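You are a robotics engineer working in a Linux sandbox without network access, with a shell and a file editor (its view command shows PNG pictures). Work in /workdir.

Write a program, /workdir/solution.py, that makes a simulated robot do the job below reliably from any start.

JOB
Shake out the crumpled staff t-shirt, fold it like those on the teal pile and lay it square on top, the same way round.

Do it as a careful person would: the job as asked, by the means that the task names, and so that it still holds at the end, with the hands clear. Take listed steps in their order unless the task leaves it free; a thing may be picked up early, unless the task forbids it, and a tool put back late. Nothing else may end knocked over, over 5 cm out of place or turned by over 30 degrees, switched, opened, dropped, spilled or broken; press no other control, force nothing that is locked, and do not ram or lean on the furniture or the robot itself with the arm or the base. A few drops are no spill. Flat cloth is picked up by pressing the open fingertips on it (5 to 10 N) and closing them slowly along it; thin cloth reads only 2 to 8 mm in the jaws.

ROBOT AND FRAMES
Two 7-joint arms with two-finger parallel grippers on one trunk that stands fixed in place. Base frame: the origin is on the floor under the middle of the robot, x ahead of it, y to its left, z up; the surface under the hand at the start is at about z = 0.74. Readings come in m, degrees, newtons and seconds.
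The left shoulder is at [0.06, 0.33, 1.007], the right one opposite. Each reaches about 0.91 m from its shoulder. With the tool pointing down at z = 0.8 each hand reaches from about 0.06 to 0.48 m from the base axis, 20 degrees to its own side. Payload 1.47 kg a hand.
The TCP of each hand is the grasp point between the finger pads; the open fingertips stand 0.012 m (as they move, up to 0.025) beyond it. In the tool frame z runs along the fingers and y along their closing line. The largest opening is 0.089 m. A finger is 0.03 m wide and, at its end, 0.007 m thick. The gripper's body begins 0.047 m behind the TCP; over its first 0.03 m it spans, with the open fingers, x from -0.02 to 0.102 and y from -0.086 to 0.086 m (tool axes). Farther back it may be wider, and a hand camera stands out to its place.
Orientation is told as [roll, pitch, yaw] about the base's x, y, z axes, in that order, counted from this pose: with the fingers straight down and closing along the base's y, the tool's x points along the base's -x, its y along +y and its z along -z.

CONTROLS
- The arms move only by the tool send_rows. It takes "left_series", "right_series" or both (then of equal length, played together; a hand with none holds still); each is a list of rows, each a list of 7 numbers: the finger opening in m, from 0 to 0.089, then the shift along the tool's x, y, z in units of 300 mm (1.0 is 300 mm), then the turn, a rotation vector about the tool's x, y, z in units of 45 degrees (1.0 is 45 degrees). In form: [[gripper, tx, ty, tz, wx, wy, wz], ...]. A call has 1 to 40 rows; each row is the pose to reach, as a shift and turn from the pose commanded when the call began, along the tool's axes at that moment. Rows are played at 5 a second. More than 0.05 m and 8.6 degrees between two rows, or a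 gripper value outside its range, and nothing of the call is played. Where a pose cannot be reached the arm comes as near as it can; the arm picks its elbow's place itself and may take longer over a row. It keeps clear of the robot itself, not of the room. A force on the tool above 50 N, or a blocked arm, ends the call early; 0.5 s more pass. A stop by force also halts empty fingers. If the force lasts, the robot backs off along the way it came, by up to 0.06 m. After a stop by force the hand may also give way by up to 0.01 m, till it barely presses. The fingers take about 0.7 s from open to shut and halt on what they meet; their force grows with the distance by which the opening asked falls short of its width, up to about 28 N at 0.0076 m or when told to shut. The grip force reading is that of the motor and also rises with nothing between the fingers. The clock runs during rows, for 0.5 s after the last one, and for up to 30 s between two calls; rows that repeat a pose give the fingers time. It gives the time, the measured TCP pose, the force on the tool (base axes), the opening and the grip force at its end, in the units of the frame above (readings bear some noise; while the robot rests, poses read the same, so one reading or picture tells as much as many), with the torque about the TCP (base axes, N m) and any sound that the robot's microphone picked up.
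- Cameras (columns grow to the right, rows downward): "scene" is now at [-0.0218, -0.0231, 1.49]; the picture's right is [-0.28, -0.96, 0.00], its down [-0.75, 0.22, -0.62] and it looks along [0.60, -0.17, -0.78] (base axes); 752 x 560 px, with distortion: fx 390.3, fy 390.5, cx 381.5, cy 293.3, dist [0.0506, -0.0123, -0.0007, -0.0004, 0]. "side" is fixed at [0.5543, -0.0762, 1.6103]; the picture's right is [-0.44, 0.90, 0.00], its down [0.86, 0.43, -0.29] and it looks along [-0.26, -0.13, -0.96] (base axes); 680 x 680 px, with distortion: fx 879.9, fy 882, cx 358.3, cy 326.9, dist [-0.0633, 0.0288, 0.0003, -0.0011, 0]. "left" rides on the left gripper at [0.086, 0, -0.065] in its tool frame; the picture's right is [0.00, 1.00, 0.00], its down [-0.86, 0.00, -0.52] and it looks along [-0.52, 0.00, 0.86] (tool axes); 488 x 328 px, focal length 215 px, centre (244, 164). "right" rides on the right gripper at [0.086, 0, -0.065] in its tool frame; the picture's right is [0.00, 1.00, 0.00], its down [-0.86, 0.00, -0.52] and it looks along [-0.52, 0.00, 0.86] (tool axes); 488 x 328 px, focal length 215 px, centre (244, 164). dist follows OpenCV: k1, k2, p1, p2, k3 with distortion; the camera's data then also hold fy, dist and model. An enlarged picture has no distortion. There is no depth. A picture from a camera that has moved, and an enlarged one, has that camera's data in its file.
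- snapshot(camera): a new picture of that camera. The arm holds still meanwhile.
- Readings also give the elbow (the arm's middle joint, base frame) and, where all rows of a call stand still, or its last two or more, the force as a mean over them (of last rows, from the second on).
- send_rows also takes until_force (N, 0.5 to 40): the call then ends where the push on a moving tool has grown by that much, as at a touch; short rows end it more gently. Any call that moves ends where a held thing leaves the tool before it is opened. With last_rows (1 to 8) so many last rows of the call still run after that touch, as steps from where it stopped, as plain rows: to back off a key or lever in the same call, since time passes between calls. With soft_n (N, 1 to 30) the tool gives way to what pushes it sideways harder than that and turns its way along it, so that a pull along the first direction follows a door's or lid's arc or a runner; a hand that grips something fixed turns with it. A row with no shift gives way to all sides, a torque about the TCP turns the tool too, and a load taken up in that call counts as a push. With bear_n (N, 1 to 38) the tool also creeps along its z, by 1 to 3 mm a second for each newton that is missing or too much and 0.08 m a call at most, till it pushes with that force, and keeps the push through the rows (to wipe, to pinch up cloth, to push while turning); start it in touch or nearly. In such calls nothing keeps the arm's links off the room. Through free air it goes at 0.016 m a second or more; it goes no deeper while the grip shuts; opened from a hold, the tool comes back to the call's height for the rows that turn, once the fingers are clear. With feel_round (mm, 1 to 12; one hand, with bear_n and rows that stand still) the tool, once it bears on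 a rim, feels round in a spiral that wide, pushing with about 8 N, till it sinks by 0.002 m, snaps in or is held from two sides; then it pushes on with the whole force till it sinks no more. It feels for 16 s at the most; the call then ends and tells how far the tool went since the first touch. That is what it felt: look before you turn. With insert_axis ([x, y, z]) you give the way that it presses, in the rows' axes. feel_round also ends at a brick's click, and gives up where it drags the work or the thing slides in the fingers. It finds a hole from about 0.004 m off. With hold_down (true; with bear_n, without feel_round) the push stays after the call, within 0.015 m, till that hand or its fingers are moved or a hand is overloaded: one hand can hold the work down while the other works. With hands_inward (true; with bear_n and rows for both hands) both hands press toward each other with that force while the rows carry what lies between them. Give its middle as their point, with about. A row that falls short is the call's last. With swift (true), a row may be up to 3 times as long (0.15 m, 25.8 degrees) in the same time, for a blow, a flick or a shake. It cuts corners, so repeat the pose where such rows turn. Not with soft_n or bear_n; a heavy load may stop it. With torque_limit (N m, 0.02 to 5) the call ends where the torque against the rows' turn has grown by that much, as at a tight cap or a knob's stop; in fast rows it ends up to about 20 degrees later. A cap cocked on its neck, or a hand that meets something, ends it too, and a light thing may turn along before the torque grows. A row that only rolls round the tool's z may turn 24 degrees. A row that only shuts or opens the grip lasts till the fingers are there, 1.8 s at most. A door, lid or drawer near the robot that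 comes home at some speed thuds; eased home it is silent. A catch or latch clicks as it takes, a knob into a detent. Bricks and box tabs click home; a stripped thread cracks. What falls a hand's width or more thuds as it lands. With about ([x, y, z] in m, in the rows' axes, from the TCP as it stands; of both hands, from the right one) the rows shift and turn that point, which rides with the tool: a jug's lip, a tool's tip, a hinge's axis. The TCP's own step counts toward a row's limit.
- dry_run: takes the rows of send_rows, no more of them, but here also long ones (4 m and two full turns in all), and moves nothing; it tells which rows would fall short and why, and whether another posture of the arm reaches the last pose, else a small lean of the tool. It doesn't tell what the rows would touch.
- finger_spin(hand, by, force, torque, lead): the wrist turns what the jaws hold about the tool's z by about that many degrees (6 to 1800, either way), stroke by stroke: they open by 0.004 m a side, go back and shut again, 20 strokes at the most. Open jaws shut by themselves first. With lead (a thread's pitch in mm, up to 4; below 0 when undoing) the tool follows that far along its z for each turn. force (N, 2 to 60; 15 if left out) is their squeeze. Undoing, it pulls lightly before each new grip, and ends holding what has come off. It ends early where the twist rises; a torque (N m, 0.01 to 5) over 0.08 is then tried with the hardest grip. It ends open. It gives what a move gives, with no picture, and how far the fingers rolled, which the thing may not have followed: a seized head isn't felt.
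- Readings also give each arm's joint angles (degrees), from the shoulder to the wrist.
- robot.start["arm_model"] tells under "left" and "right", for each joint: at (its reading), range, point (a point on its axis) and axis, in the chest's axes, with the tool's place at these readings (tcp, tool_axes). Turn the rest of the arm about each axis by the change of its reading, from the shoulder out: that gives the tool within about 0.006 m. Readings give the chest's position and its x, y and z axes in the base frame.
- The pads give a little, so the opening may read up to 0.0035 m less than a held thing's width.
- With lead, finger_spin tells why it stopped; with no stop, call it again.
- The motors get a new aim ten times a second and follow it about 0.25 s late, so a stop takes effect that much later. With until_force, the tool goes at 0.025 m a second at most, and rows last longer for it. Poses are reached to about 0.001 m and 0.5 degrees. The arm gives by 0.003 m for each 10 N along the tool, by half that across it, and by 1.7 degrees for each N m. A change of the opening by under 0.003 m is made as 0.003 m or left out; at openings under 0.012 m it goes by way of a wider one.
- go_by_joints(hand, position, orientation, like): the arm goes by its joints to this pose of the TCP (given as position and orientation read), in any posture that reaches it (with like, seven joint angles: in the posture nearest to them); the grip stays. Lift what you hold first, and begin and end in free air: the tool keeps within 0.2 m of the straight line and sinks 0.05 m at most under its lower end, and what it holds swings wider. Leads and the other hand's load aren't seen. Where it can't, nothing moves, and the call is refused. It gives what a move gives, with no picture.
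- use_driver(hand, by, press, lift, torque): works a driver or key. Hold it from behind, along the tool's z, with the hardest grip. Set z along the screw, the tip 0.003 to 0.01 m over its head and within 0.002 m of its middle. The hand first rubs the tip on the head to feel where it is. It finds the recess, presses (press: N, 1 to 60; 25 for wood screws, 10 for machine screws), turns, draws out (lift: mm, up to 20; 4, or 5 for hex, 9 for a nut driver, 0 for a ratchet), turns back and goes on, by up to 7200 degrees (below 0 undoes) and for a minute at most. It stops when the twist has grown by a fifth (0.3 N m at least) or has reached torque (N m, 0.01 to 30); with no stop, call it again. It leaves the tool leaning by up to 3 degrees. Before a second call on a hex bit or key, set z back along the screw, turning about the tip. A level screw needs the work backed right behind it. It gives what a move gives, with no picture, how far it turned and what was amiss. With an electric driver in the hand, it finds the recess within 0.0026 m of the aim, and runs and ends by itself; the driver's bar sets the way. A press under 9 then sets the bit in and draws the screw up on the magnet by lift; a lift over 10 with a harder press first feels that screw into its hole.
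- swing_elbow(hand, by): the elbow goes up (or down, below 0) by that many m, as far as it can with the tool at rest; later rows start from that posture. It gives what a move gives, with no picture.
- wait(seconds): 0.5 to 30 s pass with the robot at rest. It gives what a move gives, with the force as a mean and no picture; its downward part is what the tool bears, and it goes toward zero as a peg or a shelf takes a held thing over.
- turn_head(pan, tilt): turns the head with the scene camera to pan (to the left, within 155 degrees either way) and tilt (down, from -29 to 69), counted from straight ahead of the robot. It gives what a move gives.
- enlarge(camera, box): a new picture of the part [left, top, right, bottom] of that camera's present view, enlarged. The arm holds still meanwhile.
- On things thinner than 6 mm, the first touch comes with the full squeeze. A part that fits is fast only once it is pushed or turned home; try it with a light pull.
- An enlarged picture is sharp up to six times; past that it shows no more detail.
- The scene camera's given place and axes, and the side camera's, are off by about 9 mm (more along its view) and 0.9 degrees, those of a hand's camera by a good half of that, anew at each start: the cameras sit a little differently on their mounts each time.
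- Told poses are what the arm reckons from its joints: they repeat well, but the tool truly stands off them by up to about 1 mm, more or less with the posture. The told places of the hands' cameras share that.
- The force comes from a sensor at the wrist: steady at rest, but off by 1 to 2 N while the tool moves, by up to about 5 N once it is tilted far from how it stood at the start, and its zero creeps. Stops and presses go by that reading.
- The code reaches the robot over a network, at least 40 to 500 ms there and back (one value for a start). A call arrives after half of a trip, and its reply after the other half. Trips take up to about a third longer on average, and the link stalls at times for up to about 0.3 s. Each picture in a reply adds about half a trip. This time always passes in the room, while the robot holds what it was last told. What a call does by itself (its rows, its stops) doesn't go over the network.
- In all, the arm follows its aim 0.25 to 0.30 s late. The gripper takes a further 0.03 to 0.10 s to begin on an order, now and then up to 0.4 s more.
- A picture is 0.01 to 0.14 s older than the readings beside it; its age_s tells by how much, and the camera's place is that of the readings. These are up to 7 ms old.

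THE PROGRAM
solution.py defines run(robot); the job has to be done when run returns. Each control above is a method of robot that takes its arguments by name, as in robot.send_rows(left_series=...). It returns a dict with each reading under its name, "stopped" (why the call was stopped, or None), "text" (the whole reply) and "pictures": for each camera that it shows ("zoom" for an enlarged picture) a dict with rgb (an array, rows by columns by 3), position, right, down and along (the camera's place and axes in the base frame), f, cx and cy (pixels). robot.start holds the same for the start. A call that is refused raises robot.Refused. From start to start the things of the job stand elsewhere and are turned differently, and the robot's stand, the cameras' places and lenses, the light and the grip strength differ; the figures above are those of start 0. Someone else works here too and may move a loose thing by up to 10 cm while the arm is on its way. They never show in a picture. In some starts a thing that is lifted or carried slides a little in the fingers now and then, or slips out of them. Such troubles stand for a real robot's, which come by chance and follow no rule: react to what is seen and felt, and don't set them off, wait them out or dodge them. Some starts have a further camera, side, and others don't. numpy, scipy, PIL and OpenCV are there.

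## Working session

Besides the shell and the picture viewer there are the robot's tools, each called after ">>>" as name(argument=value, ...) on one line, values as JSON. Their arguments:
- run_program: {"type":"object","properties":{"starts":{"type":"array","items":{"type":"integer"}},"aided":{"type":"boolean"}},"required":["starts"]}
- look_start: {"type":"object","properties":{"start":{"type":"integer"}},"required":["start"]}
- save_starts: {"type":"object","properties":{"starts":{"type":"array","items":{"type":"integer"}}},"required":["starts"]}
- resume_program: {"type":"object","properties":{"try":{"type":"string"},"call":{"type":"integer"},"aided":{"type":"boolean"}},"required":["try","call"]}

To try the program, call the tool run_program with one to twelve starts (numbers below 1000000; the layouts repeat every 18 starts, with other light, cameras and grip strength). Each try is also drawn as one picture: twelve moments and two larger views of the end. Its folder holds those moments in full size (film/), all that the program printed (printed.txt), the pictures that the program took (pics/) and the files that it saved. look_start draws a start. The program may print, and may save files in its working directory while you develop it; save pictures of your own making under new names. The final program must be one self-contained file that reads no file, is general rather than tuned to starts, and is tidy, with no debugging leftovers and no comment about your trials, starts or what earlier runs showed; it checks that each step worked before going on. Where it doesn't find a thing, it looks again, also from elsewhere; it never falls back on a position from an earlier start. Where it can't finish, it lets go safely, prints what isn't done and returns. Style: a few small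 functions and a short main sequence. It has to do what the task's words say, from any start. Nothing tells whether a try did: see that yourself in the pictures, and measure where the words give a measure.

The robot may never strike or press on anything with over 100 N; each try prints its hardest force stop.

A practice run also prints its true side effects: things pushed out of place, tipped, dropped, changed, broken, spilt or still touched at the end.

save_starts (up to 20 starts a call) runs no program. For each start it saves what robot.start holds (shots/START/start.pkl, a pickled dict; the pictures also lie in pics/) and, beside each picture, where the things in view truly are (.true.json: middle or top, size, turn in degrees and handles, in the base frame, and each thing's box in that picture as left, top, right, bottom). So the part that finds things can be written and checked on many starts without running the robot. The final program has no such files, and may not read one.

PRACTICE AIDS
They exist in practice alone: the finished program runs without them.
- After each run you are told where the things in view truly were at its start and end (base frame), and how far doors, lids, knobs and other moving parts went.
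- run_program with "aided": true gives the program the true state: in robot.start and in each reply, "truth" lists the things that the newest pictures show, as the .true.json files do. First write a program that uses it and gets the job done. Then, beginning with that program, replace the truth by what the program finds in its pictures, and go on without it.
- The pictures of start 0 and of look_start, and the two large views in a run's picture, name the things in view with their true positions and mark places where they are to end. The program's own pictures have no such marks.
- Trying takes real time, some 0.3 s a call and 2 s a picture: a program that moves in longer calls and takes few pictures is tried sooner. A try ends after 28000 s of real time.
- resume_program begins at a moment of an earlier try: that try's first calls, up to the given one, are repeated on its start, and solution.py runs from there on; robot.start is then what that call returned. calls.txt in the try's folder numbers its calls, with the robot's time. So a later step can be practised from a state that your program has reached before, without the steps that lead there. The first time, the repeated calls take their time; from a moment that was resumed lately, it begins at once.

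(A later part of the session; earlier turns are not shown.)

```bash
cd /workdir; grep -h -A8 Traceback runs/006_start5/log.txt | head -30; for k in 5 4 1 11 6 16 3 2 13 9 8 12; do echo "== $k"; grep -E "^(cal|camera|span|frame|edges)" runs/006_start$k/log.txt | tr '\n' ';'; echo; done; python3 dev/kv.py 006 "[4,1,11,6,16,3]" heap,rope,diag,sleeves "res=0.0035,w=1.1"
```

```text
Traceback (most recent call last):
  File "solution.py", line 338, in run
    g.home(); g.call('turn_head',pan=0,tilt=56); calibrate(g,g.look()); g.park()
                                                 ~~~~~~~~~^^^^^^^^^^^^
  File "solution.py", line 276, in calibrate
    error, miss = camera_error(sightings)
                  ~~~~~~~~~~~~^^^^^^^^^^^
  File "solution.py", line 136, in camera_error
    return fit.x, abs(fit.fun[:-6]).max()
== 5
cal [21, 15] 0.443;cal [71, 21] 0.438;cal [31, 0] 0.448;cal [76, 7] 0.352;
== 4
cal [-43, -11] 0.735;cal [-42, -27] 0.665;cal [-45, -10] 0.667;cal [-43, -21] 0.708;camera [0.008, 0.006, 0.0, -0.001, 0.009, 0.013] 0.312 4;span 0.622;frame [0.821, 0.384, 191.251] 0.01;
== 1
cal [15, 41] 0.766;cal [19, 32] 0.442;cal [15, 39] 0.762;cal [20, 29] 0.637;camera [-0.0, -0.003, 0.007, 0.015, -0.01, 0.007] 0.312 3;span 0.68;frame [0.532, -0.002, 29.948] 0.009;
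== 11
cal [-15, -7] 0.513;cal [-8, -2] 0.602;cal [-10, -4] 0.62;cal [-8, 5] 0.635;camera [-0.001, 0.007, 0.003, 0.009, 0.006, -0.005] 0.63 4;span 0.769;frame [0.455, 0.319, 316.736] 0.002;frame2 [0.45, 0.305, 319.222] 0.003;edges {'left': np.float64(0.1660000000000001), 'right': np.float64(0.10800000000000003)};
== 6
cal [-29, -16] 0.361;cal [-17, 0] 0.529;cal [-18, -16] 0.653;cal [-13, -3] 0.294;camera [0.002, -0.0, 0.005, -0.004, 0.007, -0.01] 0.105 2;span 0.687;frame [0.821, 0.659, 191.921] 0.011;
== 16
cal [-10, -9] 0.497;cal [12, -19] 0.359;cal [-4, -12] 0.582;cal [5, -19] 0.443;camera [0.0, 0.001, 0.001, -0.003, 0.001, -0.001] 0.017 1;span 0.699;frame [0.808, 0.541, 194.147] 0.011;frame2 [0.507, 0.487, 302.158] 0.004;edges {'left': np.float64(0.08), 'right': np.float64(0.08)};
== 3
cal [11, 25] 0.879;cal [0, 40] 0.665;cal [20, 32] 0.746;cal [8, 42] 0.731;camera [0.003, -0.002, -0.006, 0.011, -0.006, -0.011] 0.321 4;span 0.76;frame [0.515, 0.377, 314.059] 0.002;frame2 [0.795, 0.281, 219.986] 0.004;edges {'left': np.float64(0.12200000000000004), 'right': np.float64(0.11200000000000003)};
== 2
cal [2, -26] 0.838;cal [-7, -26] 0.8;cal [-3, -23] 0.8;cal [-7, -21] 0.722;camera [-0.003, 0.003, -0.004, -0.007, 0.005, 0.0] 0.197 4;span 0.697;frame [0.477, 0.314, 311.274] 0.002;frame2 [0.465, 0.303, 315.749] 0.003;edges {'left': np.float64(0.11600000000000003), 'right': np.float64(0.10600000000000002)};
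== 13
cal [-4, 20] 0.586;cal [2, -9] 0.614;cal [-18, 13] 0.722;cal [-14, -7] 0.581;camera [-0.004, -0.001, 0.003, 0.001, 0.006, 0.019] 0.223 4;span 0.743;frame [0.552, 0.383, 313.807] 0.002;frame2 [0.886, 0.135, 182.013] 0.004;edges {'left': np.float64(0.10800000000000003), 'right': np.float64(0.11200000000000003)};
== 9
cal [-10, 29] 0.888;cal [-27, 18] 0.711;cal [-17, 32] 0.839;cal [-32, 31] 0.707;camera [-0.004, -0.0, -0.01, 0.011, 0.014, 0.008] 0.664 4;span 0.698;frame [0.898, -0.145, 169.992] 0.011;
== 8
cal [-2, 5] 0.89;cal [-11, -2] 0.748;cal [0, 14] 0.795;cal [-10, 6] 0.73;camera [0.005, 0.005, -0.005, 0.008, -0.005, 0.005] 0.4 4;span 0.654;frame [0.547, 0.284, 305.775] 0.001;frame2 [0.863, 0.052, 215.083] 0.003;edges {'left': np.float64(0.09200000000000001), 'right': np.float64(0.11000000000000003)};
== 12
cal [11, 0] 0.51;cal [33, -5] 0.504;cal [0, -13] 0.493;cal [34, -12] 0.413;camera [-0.002, 0.0, 0.01, -0.001, -0.006, 0.004] 0.074 2;span 0.804;frame [0.221, 0.276, 344.368] 0.015;
```

View /workdir/dev/m.png

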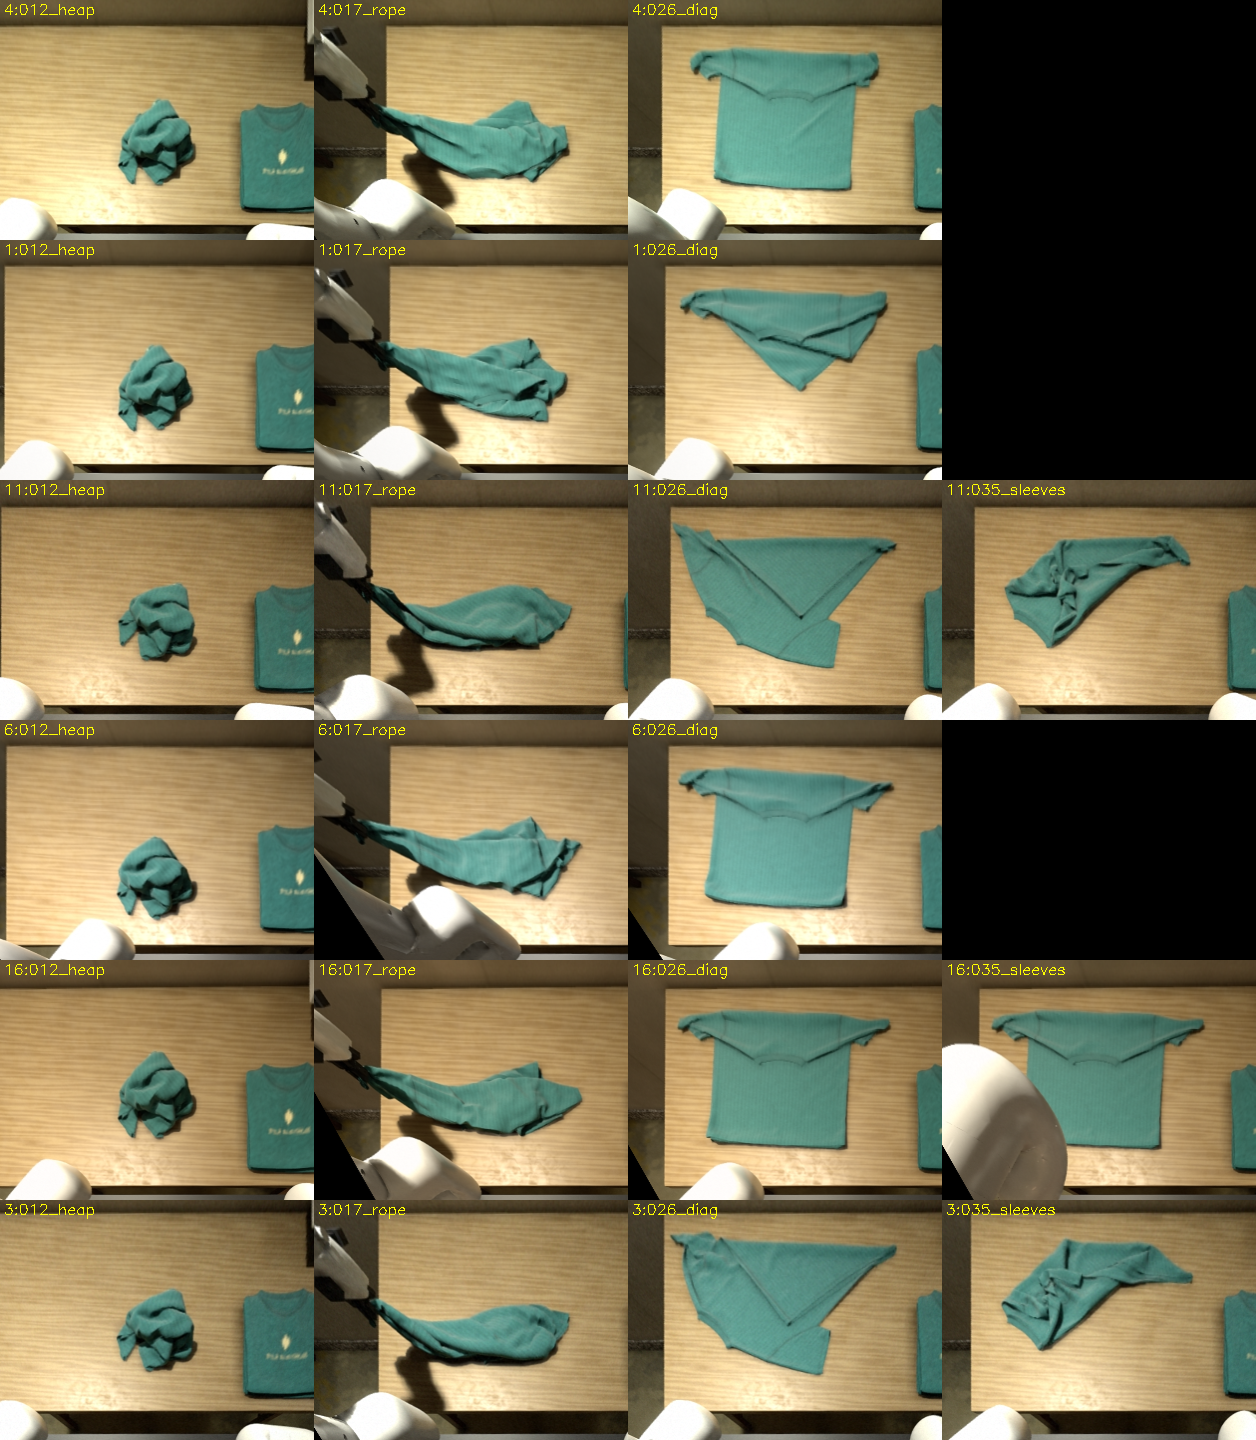

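```bash
cd /workdir && python3 dev/kv.py 006 "[2,13,9,8,12]" rope,diag,sleeves,hang "res=0.0035,w=1.1,raw=('hang',)"; sed -n 28,75p runs/006_start11/log.txt | cut -c1-200
```

```text
KEEP rope
end [0.528, -0.186] 116.311
18 send_rows 47.4 r52 | l [0.449, 0.396, 0.901] F[-0.3, 0.1, -0.2] o0.0061 | r [0.527, -0.188, 0.75] F[0.1, -0.2, 0.1] o0.0496 
19 send_rows 52.8 r72 | l [0.449, 0.396, 0.901] F[0.0, -0.4, -0.1] o0.0061 | r [0.528, -0.187, 0.743] F[-1.0, -0.3, 7.2] o0.0032 
20 send_rows 56.8 r61 | l [0.391, 0.366, 1.269] F[0.1, -0.5, -0.9] o0.0061 | r [0.393, -0.231, 1.267] F[0.0, 0.5, -0.5] o0.0032 
21 send_rows 61.7 r56 | l [0.39, 0.459, 1.27] F[0.2, -3.9, -0.9] o0.0067 | r [0.39, -0.326, 1.269] F[0.5, 3.9, -0.7] o0.0032 stopped in row 3 (left hand): the force on the tool changed by as much as w
span 0.769
22 send_rows 64.9 r62 | l [0.389, 0.442, 1.269] F[0.1, -1.5, -0.8] o0.0064 | r [0.389, -0.309, 1.269] F[0.5, 1.5, -0.9] o0.0032 
23 send_rows 69.8 r66 | l [0.754, 0.449, 0.76] F[-0.3, -2.2, 0.5] o0.0064 | r [0.752, -0.319, 0.759] F[0.1, 2.0, 1.5] o0.0032 
24 send_rows 71.8 r17 | l [0.753, 0.45, 0.758] F[-0.3, 0.1, -0.4] o0.06 | r [0.75, -0.32, 0.757] F[0.4, 0.0, 0.1] o0.0597 
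25 send_rows 76.6 r6 | l [0.219, 0.599, 1.079] F[-0.2, 0.1, -0.1] o0.0508 | r [0.224, -0.6, 1.082] F[-0.3, -0.2, 0.1] o0.0505 
26 snapshot 76.6 r2 | l [0.219, 0.599, 1.079] F[-0.2, 0.1, -0.1] o0.0508 | r [0.224, -0.6, 1.082] F[-0.3, -0.2, 0.1] o0.0505 
   TRUE [[0.497, 0.041, 0.759], [0.743, -0.29, 0.746], [0.325, -0.05, 0.743], [0.796, 0.475, 0.752]] [0.466, 0.306, 0.742] 0.63 0.768
KEEP diag
frame [0.455, 0.319, 316.736] 0.002
sleeve left [0.269, 0.201] [0.786, 0.378] 180
sleeve right [-0.3, 0.22] [0.41, -0.05] 164.736
27 send_rows 82.2 r16 | l [0.785, 0.379, 0.75] F[0.1, -0.3, -0.5] o0.0508 | r [0.406, -0.05, 0.752] F[0.0, -0.1, 0.0] o0.0505 
28 send_rows 89.8 r113 | l [0.788, 0.379, 0.746] F[-0.5, 0.5, 7.2] o0.0041 | r [0.408, -0.049, 0.744] F[-0.1, 1.2, 5.8] o0.0061 
29 send_rows 92.5 r39 | l [0.61, 0.194, 0.763] F[0.2, 0.3, 0.3] o0.0035 | r [0.408, -0.049, 0.744] F[-0.1, 1.0, 5.9] o0.0061 
30 send_rows 93.7 r17 | l [0.609, 0.194, 0.763] F[0.0, -0.1, 0.0] o0.0499 | r [0.408, -0.049, 0.743] F[-0.4, 0.9, 6.3] o0.0061 
31 send_rows 98.1 r37 | l [0.299, 0.598, 1.051] F[0.2, 0.1, -0.5] o0.0499 | r [0.428, -0.03, 0.815] F[0.2, 0.2, 0.0] o0.0055 
32 send_rows 101.8 r30 | l [0.299, 0.597, 1.051] F[-0.2, 0.2, -0.4] o0.0499 | r [0.625, 0.178, 0.77] F[0.1, -0.5, -0.1] o0.0055 
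33 send_rows 103.7 r18 | l [0.299, 0.597, 1.051] F[-0.2, 0.2, -0.6] o0.0499 | r [0.624, 0.179, 0.769] F[0.0, -0.1, -0.1] o0.0496 
34 send_rows 110.0 r19 | l [0.22, 0.601, 1.08] F[0.2, 0.1, -0.2] o0.0499 | r [0.224, -0.601, 1.079] F[0.0, 0.0, 0.2] o0.0496 
35 snapshot 110.0 r2 | l [0.22, 0.601, 1.08] F[0.2, 0.1, -0.2] o0.0499 | r [0.224, -0.601, 1.079] F[0.0, 0.0, 0.2] o0.0496 
   TRUE [[0.562, 0.11, 0.757], [0.687, -0.252, 0.742], [0.559, 0.153, 0.779], [0.671, 0.227, 0.788]] [0.457, 0.29, 0.742] 0.34 0.791
KEEP sleeves
frame2 [0.45, 0.305, 319.222] 0.003
edges {'left': np.float64(0.1660000000000001), 'right': np.float64(0.10800000000000003)}
36 send_rows 116.1 r13 | l [0.6, 0.369, 0.761] F[0.4, 0.2, -0.3] o0.0499 | r [0.444, 0.19, 0.756] F[-0.1, 0.2, 0.5] o0.0496 
37 send_rows 124.3 r79 | l [0.601, 0.368, 0.745] F[-0.1, -2.0, 6.2] o0.0075 | r [0.446, 0.192, 0.743] F[2.5, 2.6, 6.9] o0.0072 
38 send_rows 129.5 r51 | l [0.55, 0.116, 1.419] F[0.1, -0.4, -1.2] o0.0029 | r [0.556, -0.113, 1.421] F[1.1, -0.6, -0.7] o0.0055 
39 snapshot 129.5 r1 | l [0.55, 0.116, 1.419] F[0.1, -0.4, -1.2] o0.0029 | r [0.556, -0.113, 1.421] F[1.1, -0.6, -0.7] o0.0055 
   TRUE [[0.651, 0.124, 0.85], [0.652, -0.097, 0.849], [0.61, -0.159, 1.268], [0.572, 0.161, 1.325]] [0.539, -0.04, 1.367] 0.09 1.453
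KEEP hang
40 snapshot 129.5 r2 | l [0.55, 0.116, 1.419] F[0.1, -0.4, -1.2] o0.0029 | r [0.556, -0.113, 1.421] F[1.1, -0.6, -0.7] o0.0055 
   TRUE [[0.644, 0.122, 0.848], [0.643, -0.096, 0.849], [0.607, -0.16, 1.268], [0.565, 0.159, 1.324]] [0.539, -0.04, 1.368] 0.09 1.453
41 send_rows 132.6 r21 | l [0.55, 0.119, 1.444] F[0.2, -0.9, -1.1] o0.0029 | r [0.55, -0.118, 1.445] F[1.4, 0.1, -0.6] o0.0055 
42 snapshot 132.6 r1 | l [0.55, 0.119, 1.444] F[0.2, -0.9, -1.1] o0.0029 | r [0.55, -0.118, 1.445] F[1.4, 0.1, -0.6] o0.0055 
   TRUE [[0.634, 0.132, 0.871], [0.621, -0.097, 0.866], [0.579, -0.178, 1.298], [0.549, 0.164, 1.347]] [0.536, -0.041, 1.394] 0.08 1.479
KEEP hang2
43 send_rows 135.1 r18 | l [0.8, 0.12, 1.365] F[-0.1, -1.1, -2.0] o0.0029 | r [0.8, -0.119, 1.365] F[1.4, 0.2, -0.7] o0.0055 
44 send_rows 140.3 r46 | l [0.27, 0.119, 0.76] F[0.5, -0.3, 0.4] o0.0029 | r [0.27, -0.12, 0.76] F[0.5, 0.3, -0.1] o0.0041 
45 send_rows 141.5 r8 | l [0.27, 0.119, 0.76] F[-0.1, 0.1, 0.4] o0.0496 | r [0.27, -0.12, 0.761] F[0.3, -0.2, 0.2] o0.0496 
46 send_rows 145.3 r9 | l [0.219, 0.6, 1.079] F[0.1, 0.2, -0.3] o0.0496 | r [0.221, -0.599, 1.081] F[0.2, -0.1, 0.1] o0.0496 
47 snapshot 145.3 r1 | l [0.219, 0.6, 1.079] F[0.1, 0.2, -0.3] o0.0496 | r [0.221, -0.599, 1.081] F[0.2, -0.1, 0.1] o0.0496 
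   TRUE [[0.838, 0.146, 0.742], [0.856, -0.108, 0.748], [0.471, -0.176, 0.753], [0.423, 0.17, 0.755]] [0.218, -0.037, 0.742] 0.55 0.789
```

View /workdir/dev/m.png

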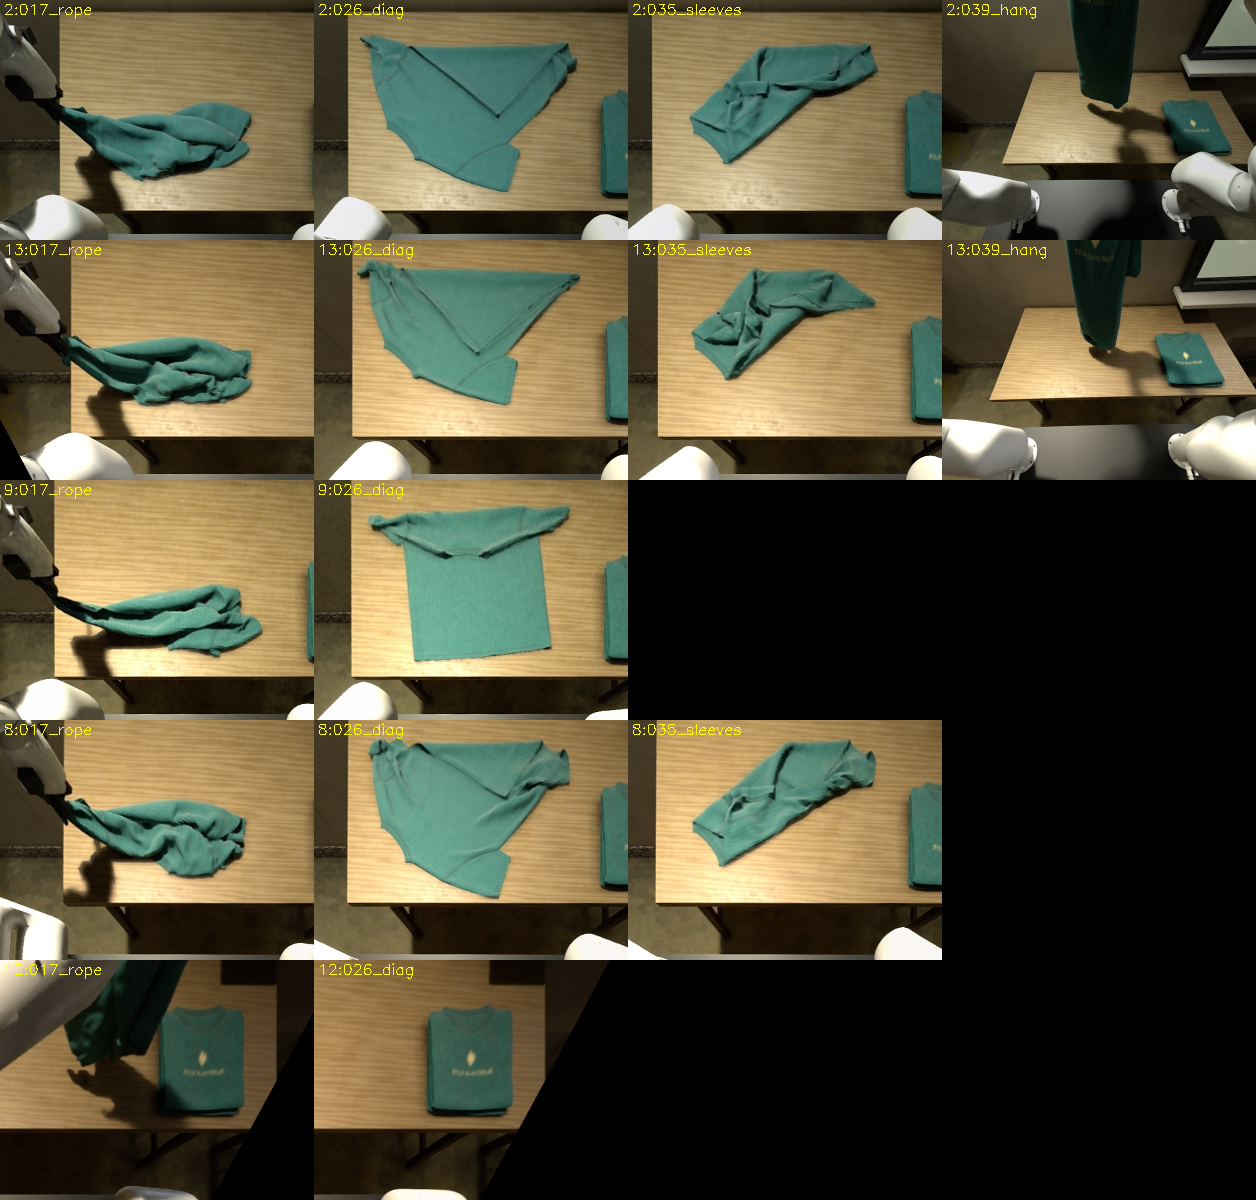

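View /workdir/runs/006_start2/film.png

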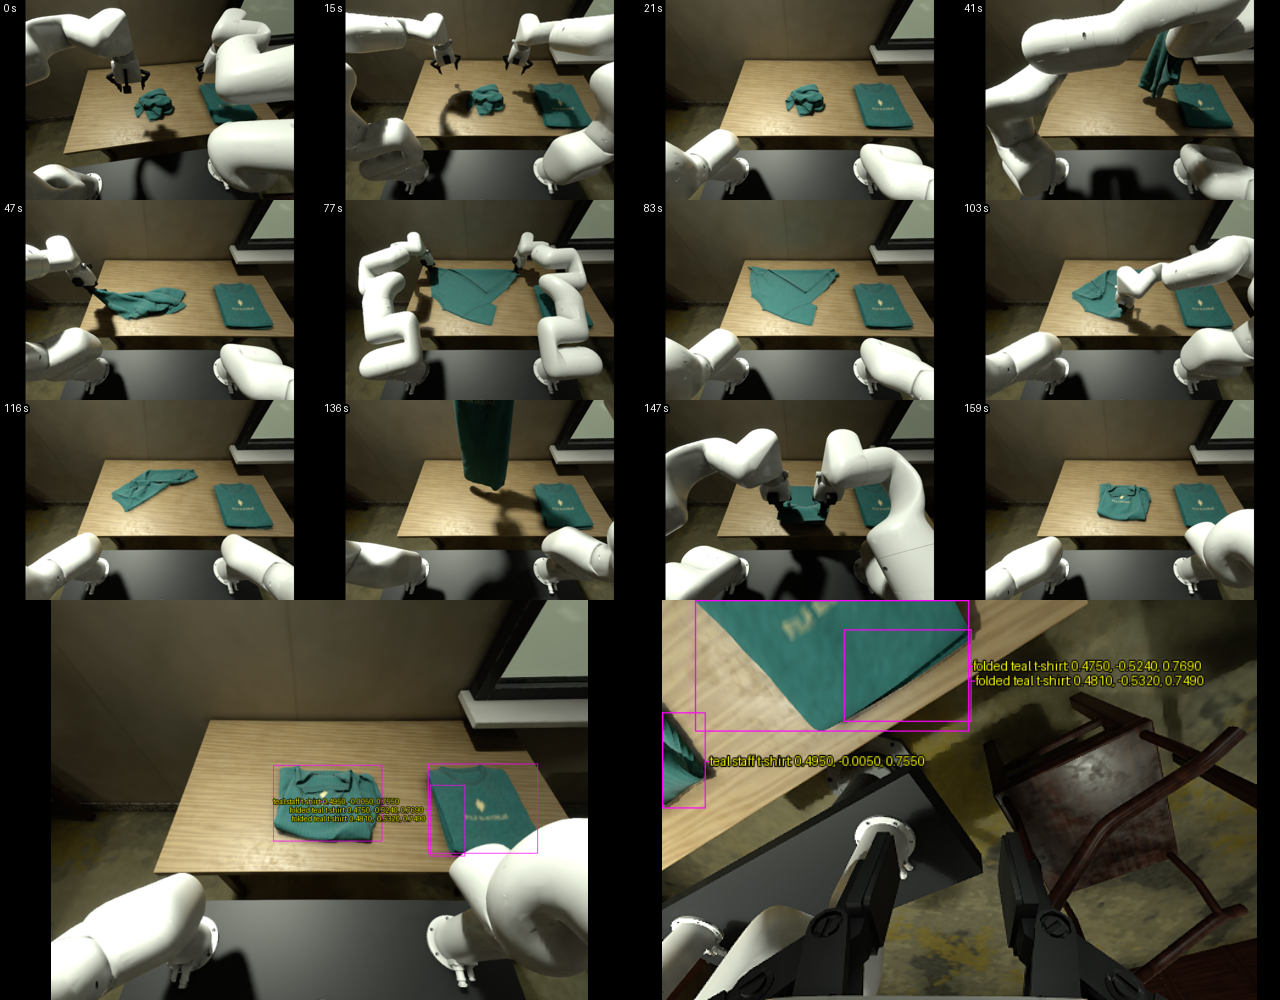

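```bash
cd /workdir && python3 dev/kv.py 006 "[11,3,2,13]" hang2,strip,mid,draped "res=0.0026,w=0.85,raw=('hang2','mid')"; sed -n 36,75p runs/006_start2/log.txt | cut -c1-170
```

```text
23 send_rows 76.7 r70 | l [0.8, 0.413, 0.756] F[0.0, -2.0, 0.4] o0.0076 | r [0.798, -0.283, 0.757] F[-0.4, 2.1, 0.3] o0.004 
24 send_rows 78.3 r20 | l [0.8, 0.413, 0.756] F[0.2, -0.7, 0.2] o0.0599 | r [0.798, -0.284, 0.757] F[-0.1, 0.4, 0.2] o0.0596 
25 send_rows 82.8 r15 | l [0.221, 0.599, 1.082] F[0.0, 0.0, -0.3] o0.0508 | r [0.22, -0.599, 1.079] F[0.6, 0.6, 0.1] o0.0504 
26 snapshot 82.8 r2 | l [0.221, 0.599, 1.082] F[0.0, 0.0, -0.3] o0.0508 | r [0.22, -0.599, 1.079] F[0.6, 0.6, 0.1] o0.0504 
   TRUE [[0.569, -0.027, 0.758], [0.744, -0.3, 0.766], [0.312, -0.039, 0.741], [0.832, 0.432, 0.746]] [0.485, 0.299, 0.742] 0.7 0.773
KEEP diag
frame [0.477, 0.314, 311.274] 0.002
sleeve left [0.326, 0.177] [0.838, 0.396] 180
sleeve right [-0.329, 0.18] [0.348, -0.038] 159.274
27 send_rows 88.5 r12 | l [0.837, 0.396, 0.75] F[0.8, -1.4, 0.1] o0.0508 | r [0.348, -0.04, 0.749] F[0.1, 0.6, 0.4] o0.0504 
28 send_rows 92.8 r45 | l [0.842, 0.397, 0.749] F[0.4, -1.3, 7.3] o0.0052 | r [0.349, -0.039, 0.743] F[0.0, 1.3, 6.3] o0.004 
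29 send_rows 96.6 r46 | l [0.561, 0.155, 0.764] F[-0.1, -0.2, 0.2] o0.0043 | r [0.349, -0.039, 0.743] F[-0.7, 0.8, 7.9] o0.004 
30 send_rows 98.0 r15 | l [0.561, 0.156, 0.763] F[-0.3, 0.1, 0.2] o0.05 | r [0.349, -0.039, 0.743] F[-0.2, 1.3, 6.6] o0.004 
31 send_rows 102.7 r40 | l [0.301, 0.599, 1.05] F[-0.3, 0.2, -0.3] o0.05 | r [0.372, -0.017, 0.826] F[0.1, 0.4, -0.2] o0.004 
32 send_rows 106.7 r38 | l [0.302, 0.599, 1.05] F[0.0, -0.2, 0.2] o0.05 | r [0.629, 0.206, 0.769] F[-0.3, 0.1, -0.1] o0.004 
33 send_rows 108.9 r17 | l [0.302, 0.599, 1.05] F[-0.1, 0.1, 0.0] o0.05 | r [0.628, 0.206, 0.769] F[0.2, 0.2, 0.3] o0.0497 
34 send_rows 115.7 r17 | l [0.219, 0.601, 1.08] F[-0.1, -0.1, 0.1] o0.05 | r [0.22, -0.6, 1.077] F[-0.2, 0.2, -0.1] o0.0497 
35 snapshot 115.7 r2 | l [0.219, 0.601, 1.08] F[-0.1, -0.1, 0.1] o0.05 | r [0.22, -0.6, 1.077] F[-0.2, 0.2, -0.1] o0.0497 
   TRUE [[0.621, 0.019, 0.757], [0.742, -0.293, 0.749], [0.603, 0.222, 0.767], [0.559, 0.17, 0.749]] [0.471, 0.287, 0.742] 0.38 0.787
KEEP sleeves
frame2 [0.465, 0.303, 315.749] 0.003
edges {'left': np.float64(0.11600000000000003), 'right': np.float64(0.10600000000000002)}
36 send_rows 121.8 r8 | l [0.582, 0.324, 0.756] F[-0.1, 0.0, 0.2] o0.05 | r [0.451, 0.191, 0.757] F[0.2, 0.3, 0.2] o0.0497 
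37 send_rows 130.0 r78 | l [0.583, 0.324, 0.746] F[-0.4, -0.1, 6.7] o0.0079 | r [0.454, 0.193, 0.746] F[2.6, 2.3, 6.9] o0.0072 
38 send_rows 135.7 r51 | l [0.55, 0.094, 1.421] F[1.8, -3.3, 2.0] o0.0036 | r [0.556, -0.091, 1.419] F[0.0, 1.3, -0.2] o0.0059 
39 snapshot 135.7 r3 | l [0.55, 0.094, 1.421] F[1.8, -3.3, 2.0] o0.0036 | r [0.556, -0.091, 1.419] F[0.0, 1.3, -0.2] o0.0059 
   TRUE [[0.602, 0.046, 0.869], [0.579, -0.142, 0.833], [0.649, 0.031, 1.275], [0.588, -0.02, 1.352]] [0.537, -0.012, 1.365] 0.08 1.451
KEEP hang
40 snapshot 135.7 r4 | l [0.55, 0.094, 1.421] F[1.8, -3.3, 2.0] o0.0036 | r [0.556, -0.091, 1.419] F[0.0, 1.3, -0.2] o0.0059 
   TRUE [[0.624, 0.048, 0.869], [0.592, -0.14, 0.833], [0.651, 0.03, 1.276], [0.589, -0.02, 1.352]] [0.537, -0.012, 1.365] 0.09 1.451
41 send_rows 140.5 r29 | l [0.551, 0.092, 1.446] F[1.9, -3.1, 2.5] o0.0036 | r [0.55, -0.092, 1.445] F[-0.1, 0.8, -0.2] o0.0059 
42 snapshot 140.5 r3 | l [0.551, 0.092, 1.446] F[1.9, -3.1, 2.5] o0.0036 | r [0.55, -0.092, 1.445] F[-0.1, 0.8, -0.2] o0.0059 
   TRUE [[0.619, 0.056, 0.888], [0.559, -0.143, 0.856], [0.64, -0.012, 1.277], [0.592, -0.008, 1.344]] [0.537, -0.013, 1.39] 0.08 1.475
KEEP hang2
43 send_rows 143.2 r16 | l [0.605, 0.093, 1.365] F[1.2, -2.9, 1.4] o0.0036 | r [0.605, -0.094, 1.366] F[0.3, 0.9, -0.2] o0.0059 
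44 send_rows 146.8 r30 | l [0.266, 0.094, 1.024] F[-0.4, -0.4, -0.2] o0.0036 | r [0.264, -0.095, 1.025] F[0.0, 0.8, -0.3] o0.0059 
45 snapshot 146.8 r3 | l [0.266, 0.094, 1.024] F[-0.4, -0.4, -0.2] o0.0036 | r [0.264, -0.095, 1.025] F[0.0, 0.8, -0.3] o0.0059 
   TRUE [[0.65, 0.097, 0.759], [0.602, -0.166, 0.746], [0.344, 0.002, 0.832], [0.312, -0.005, 0.881]] [0.213, -0.014, 1.003] 0.38 1.044
KEEP mid
46 send_rows 151.7 r40 | l [0.591, 0.093, 0.776] F[-0.3, -0.3, 0.1] o0.0036 | r [0.59, -0.092, 0.775] F[-0.2, 0.7, 0.7] o0.0059 
```

View /workdir/dev/m.png

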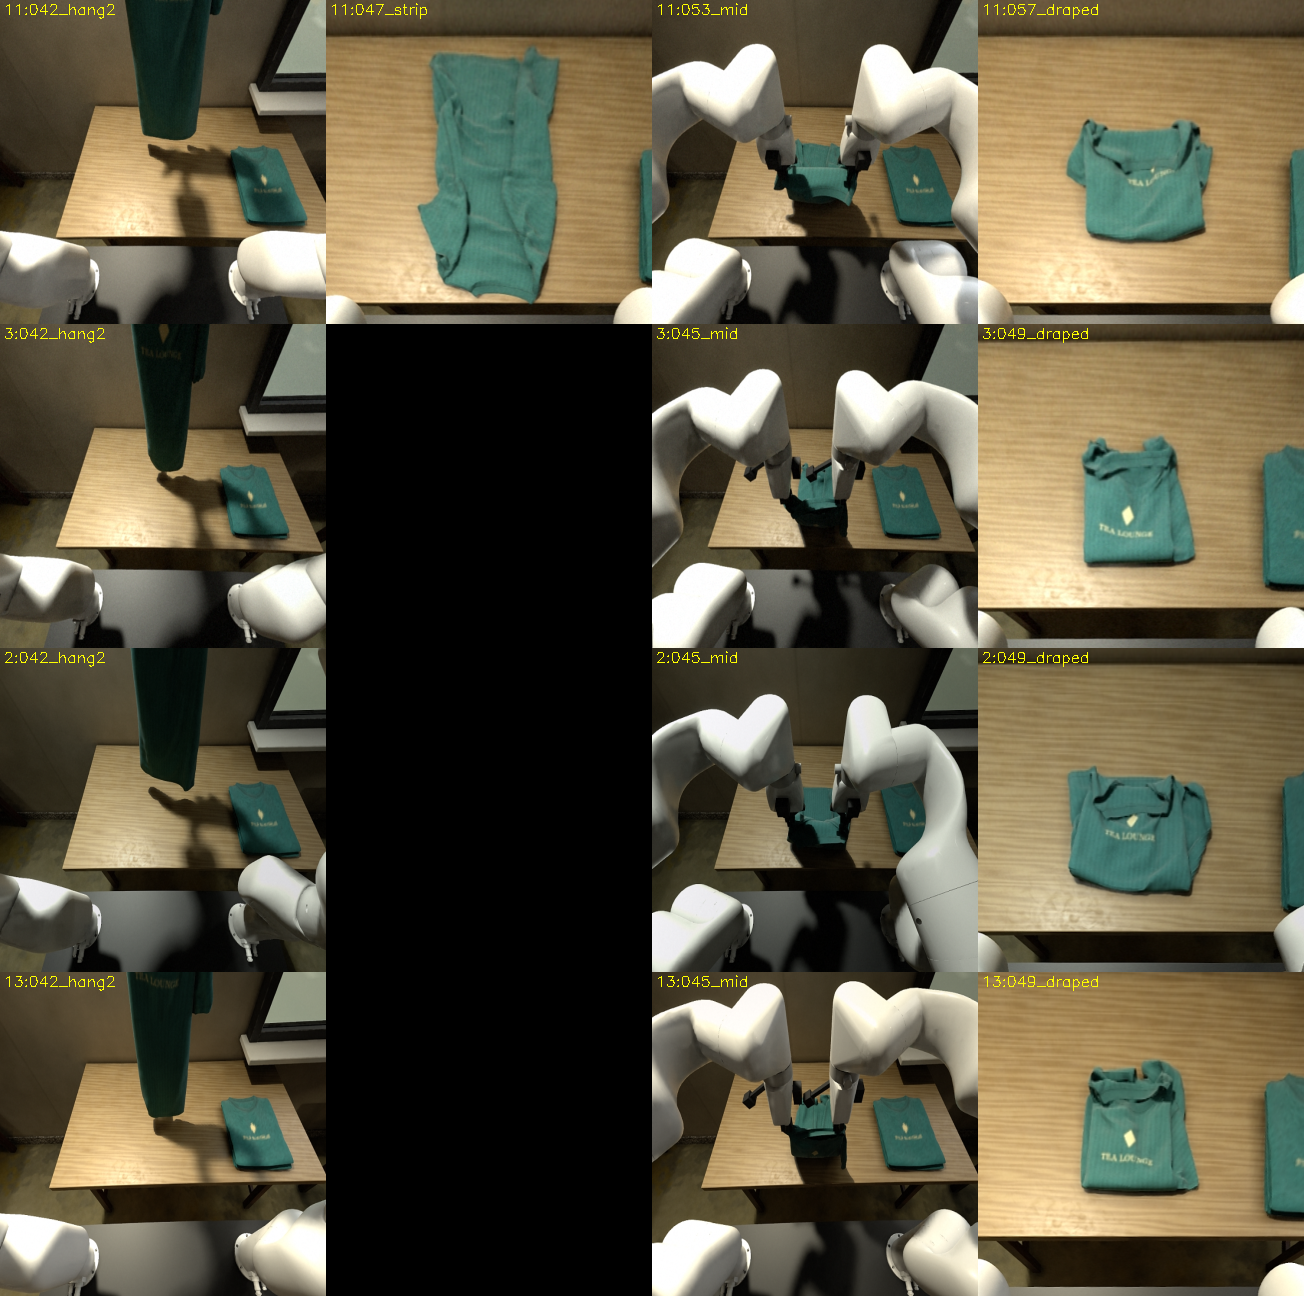

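```bash
cd /workdir
sed -n 17,42p runs/006_start12/log.txt | cut -c1-260; python3 dev/kv.py 006 "[12,1]" heap,rope,diag "res=0.003,w=1.2,raw=('heap','rope','diag')"
```

```text
11 send_rows 19.0 r5 | l [0.222, 0.6, 1.079] F[0.2, -0.1, 0.3] o0.0496 | r [0.224, -0.602, 1.081] F[-0.3, 0.2, 0.3] o0.0496 
12 snapshot 19.0 r1 | l [0.222, 0.6, 1.079] F[0.2, -0.1, 0.3] o0.0496 | r [0.224, -0.602, 1.081] F[-0.3, 0.2, 0.3] o0.0496 
   TRUE [[0.649, -0.102, 0.742], [0.57, -0.128, 0.741], [0.664, -0.236, 0.741], [0.604, -0.02, 0.741]] [0.68, -0.171, 0.748] 0.13 0.869
KEEP heap
tip [0.614, -0.033] -35.275
13 send_rows 24.9 r17 | l [0.614, -0.031, 0.751] F[0.0, -0.1, 0.2] o0.0496 | r [0.224, -0.601, 1.081] F[0.1, 0.0, 0.1] o0.0496 
14 send_rows 32.4 r106 | l [0.616, -0.033, 0.742] F[1.0, -0.9, 6.3] o0.0064 | r [0.224, -0.601, 1.081] F[-0.1, -0.2, -0.1] o0.0496 
15 send_rows 38.1 r85 | l [0.562, -0.248, 1.437] F[0.4, -1.1, -0.6] o0.006 | r [0.224, -0.602, 1.081] F[0.0, 0.1, 0.2] o0.0496 
   !! left hand out of reach, approached as far as the arm can: row 23 (row 23: the arm is stretched; short by 0.037 m and 1.0 degrees) [58.9, 51.0, 22.2, 22.4, -122.4, 63.2, 79.5] [-6.5, -40.4, -33.9, 121.5, -21.3, 93.4, -5.1]
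16 send_rows 39.8 r17 | l [0.561, -0.249, 1.437] F[0.3, -1.0, -0.2] o0.006 | r [0.224, -0.601, 1.081] F[-0.2, 0.2, 0.0] o0.0496 
   !! left hand out of reach, approached as far as the arm can: row 1 (row 1: the arm is stretched; short by 0.046 m and 2.0 degrees) [59.4, 51.8, 22.2, 20.9, -122.3, 63.1, 78.8] [-6.5, -40.4, -33.8, 121.5, -21.3, 93.4, -5.1]
17 snapshot 39.8 r3 | l [0.561, -0.249, 1.437] F[0.3, -1.0, -0.2] o0.006 | r [0.224, -0.601, 1.081] F[-0.2, 0.2, 0.0] o0.0496 
   TRUE [[0.57, -0.236, 0.99], [0.622, -0.318, 0.766], [0.555, -0.238, 0.819], [0.561, -0.246, 1.423]] [0.547, -0.181, 1.135] 0.08 1.473
KEEP rope
end [1.111, -0.451] 165.542
18 send_rows 45.0 r47 | l [0.562, -0.248, 1.437] F[0.2, -1.1, -0.3] o0.006 | r [0.956, -0.475, 0.873] F[0.1, 0.2, 0.1] o0.0496 
   !! right hand out of reach, approached as far as the arm can: row 19 (row 19: the arm is stretched; short by 0.027 m and 1.0 degrees) [59.5, 51.9, 21.8, 20.9, -122.5, 63.2, 79.0] [-7.5, 81.5, -10.8, 24.2, 35.7, 24.1, -24.7]
19 send_rows 45.9 r6 | l [0.562, -0.248, 1.437] F[0.4, -1.1, -0.6] o0.006 | r [0.955, -0.475, 0.872] F[0.1, 0.2, 0.3] o0.0496 
   !! right hand out of reach, approached as far as the arm can: row 1 (row 1: the arm is stretched; short by 0.0 m and 0.0 degrees) [59.5, 51.9, 21.8, 20.9, -122.5, 63.2, 79.0] [-7.6, 81.7, -10.7, 24.0, 35.7, 24.1, -24.7]
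20 send_rows 53.1 r86 | l [0.589, 0.266, 1.269] F[0.0, -0.1, -0.3] o0.006 | r [0.589, -0.335, 1.271] F[-0.1, 0.3, 0.5] o0.0 
21 send_rows 59.0 r60 | l [0.59, 0.376, 1.27] F[0.2, -0.5, -0.8] o0.006 | r [0.589, -0.444, 1.27] F[0.1, 0.3, 0.2] o0.0 
span 0.804
22 send_rows 62.4 r44 | l [0.59, 0.359, 1.271] F[-0.1, 0.2, -1.2] o0.006 | r [0.59, -0.427, 1.27] F[0.7, 0.0, -0.3] o0.0 
23 send_rows 69.1 r98 | l [0.863, 0.368, 0.756] F[-0.8, 0.0, 1.0] o0.006 | r [0.863, -0.435, 0.757] F[0.2, 0.3, 0.5] o0.0 
24 send_rows 71.2 r28 | l [0.863, 0.367, 0.755] F[-0.3, 0.3, 0.6] o0.06 | r [0.863, -0.434, 0.756] F[0.1, 0.3, 0.4] o0.06 
25 send_rows 76.5 r84 | l [0.222, 0.6, 1.083] F[-0.1, 0.0, 0.5] o0.0512 | r [0.219, -0.601, 1.079] F[0.1, 0.1, 0.3] o0.0512 
```

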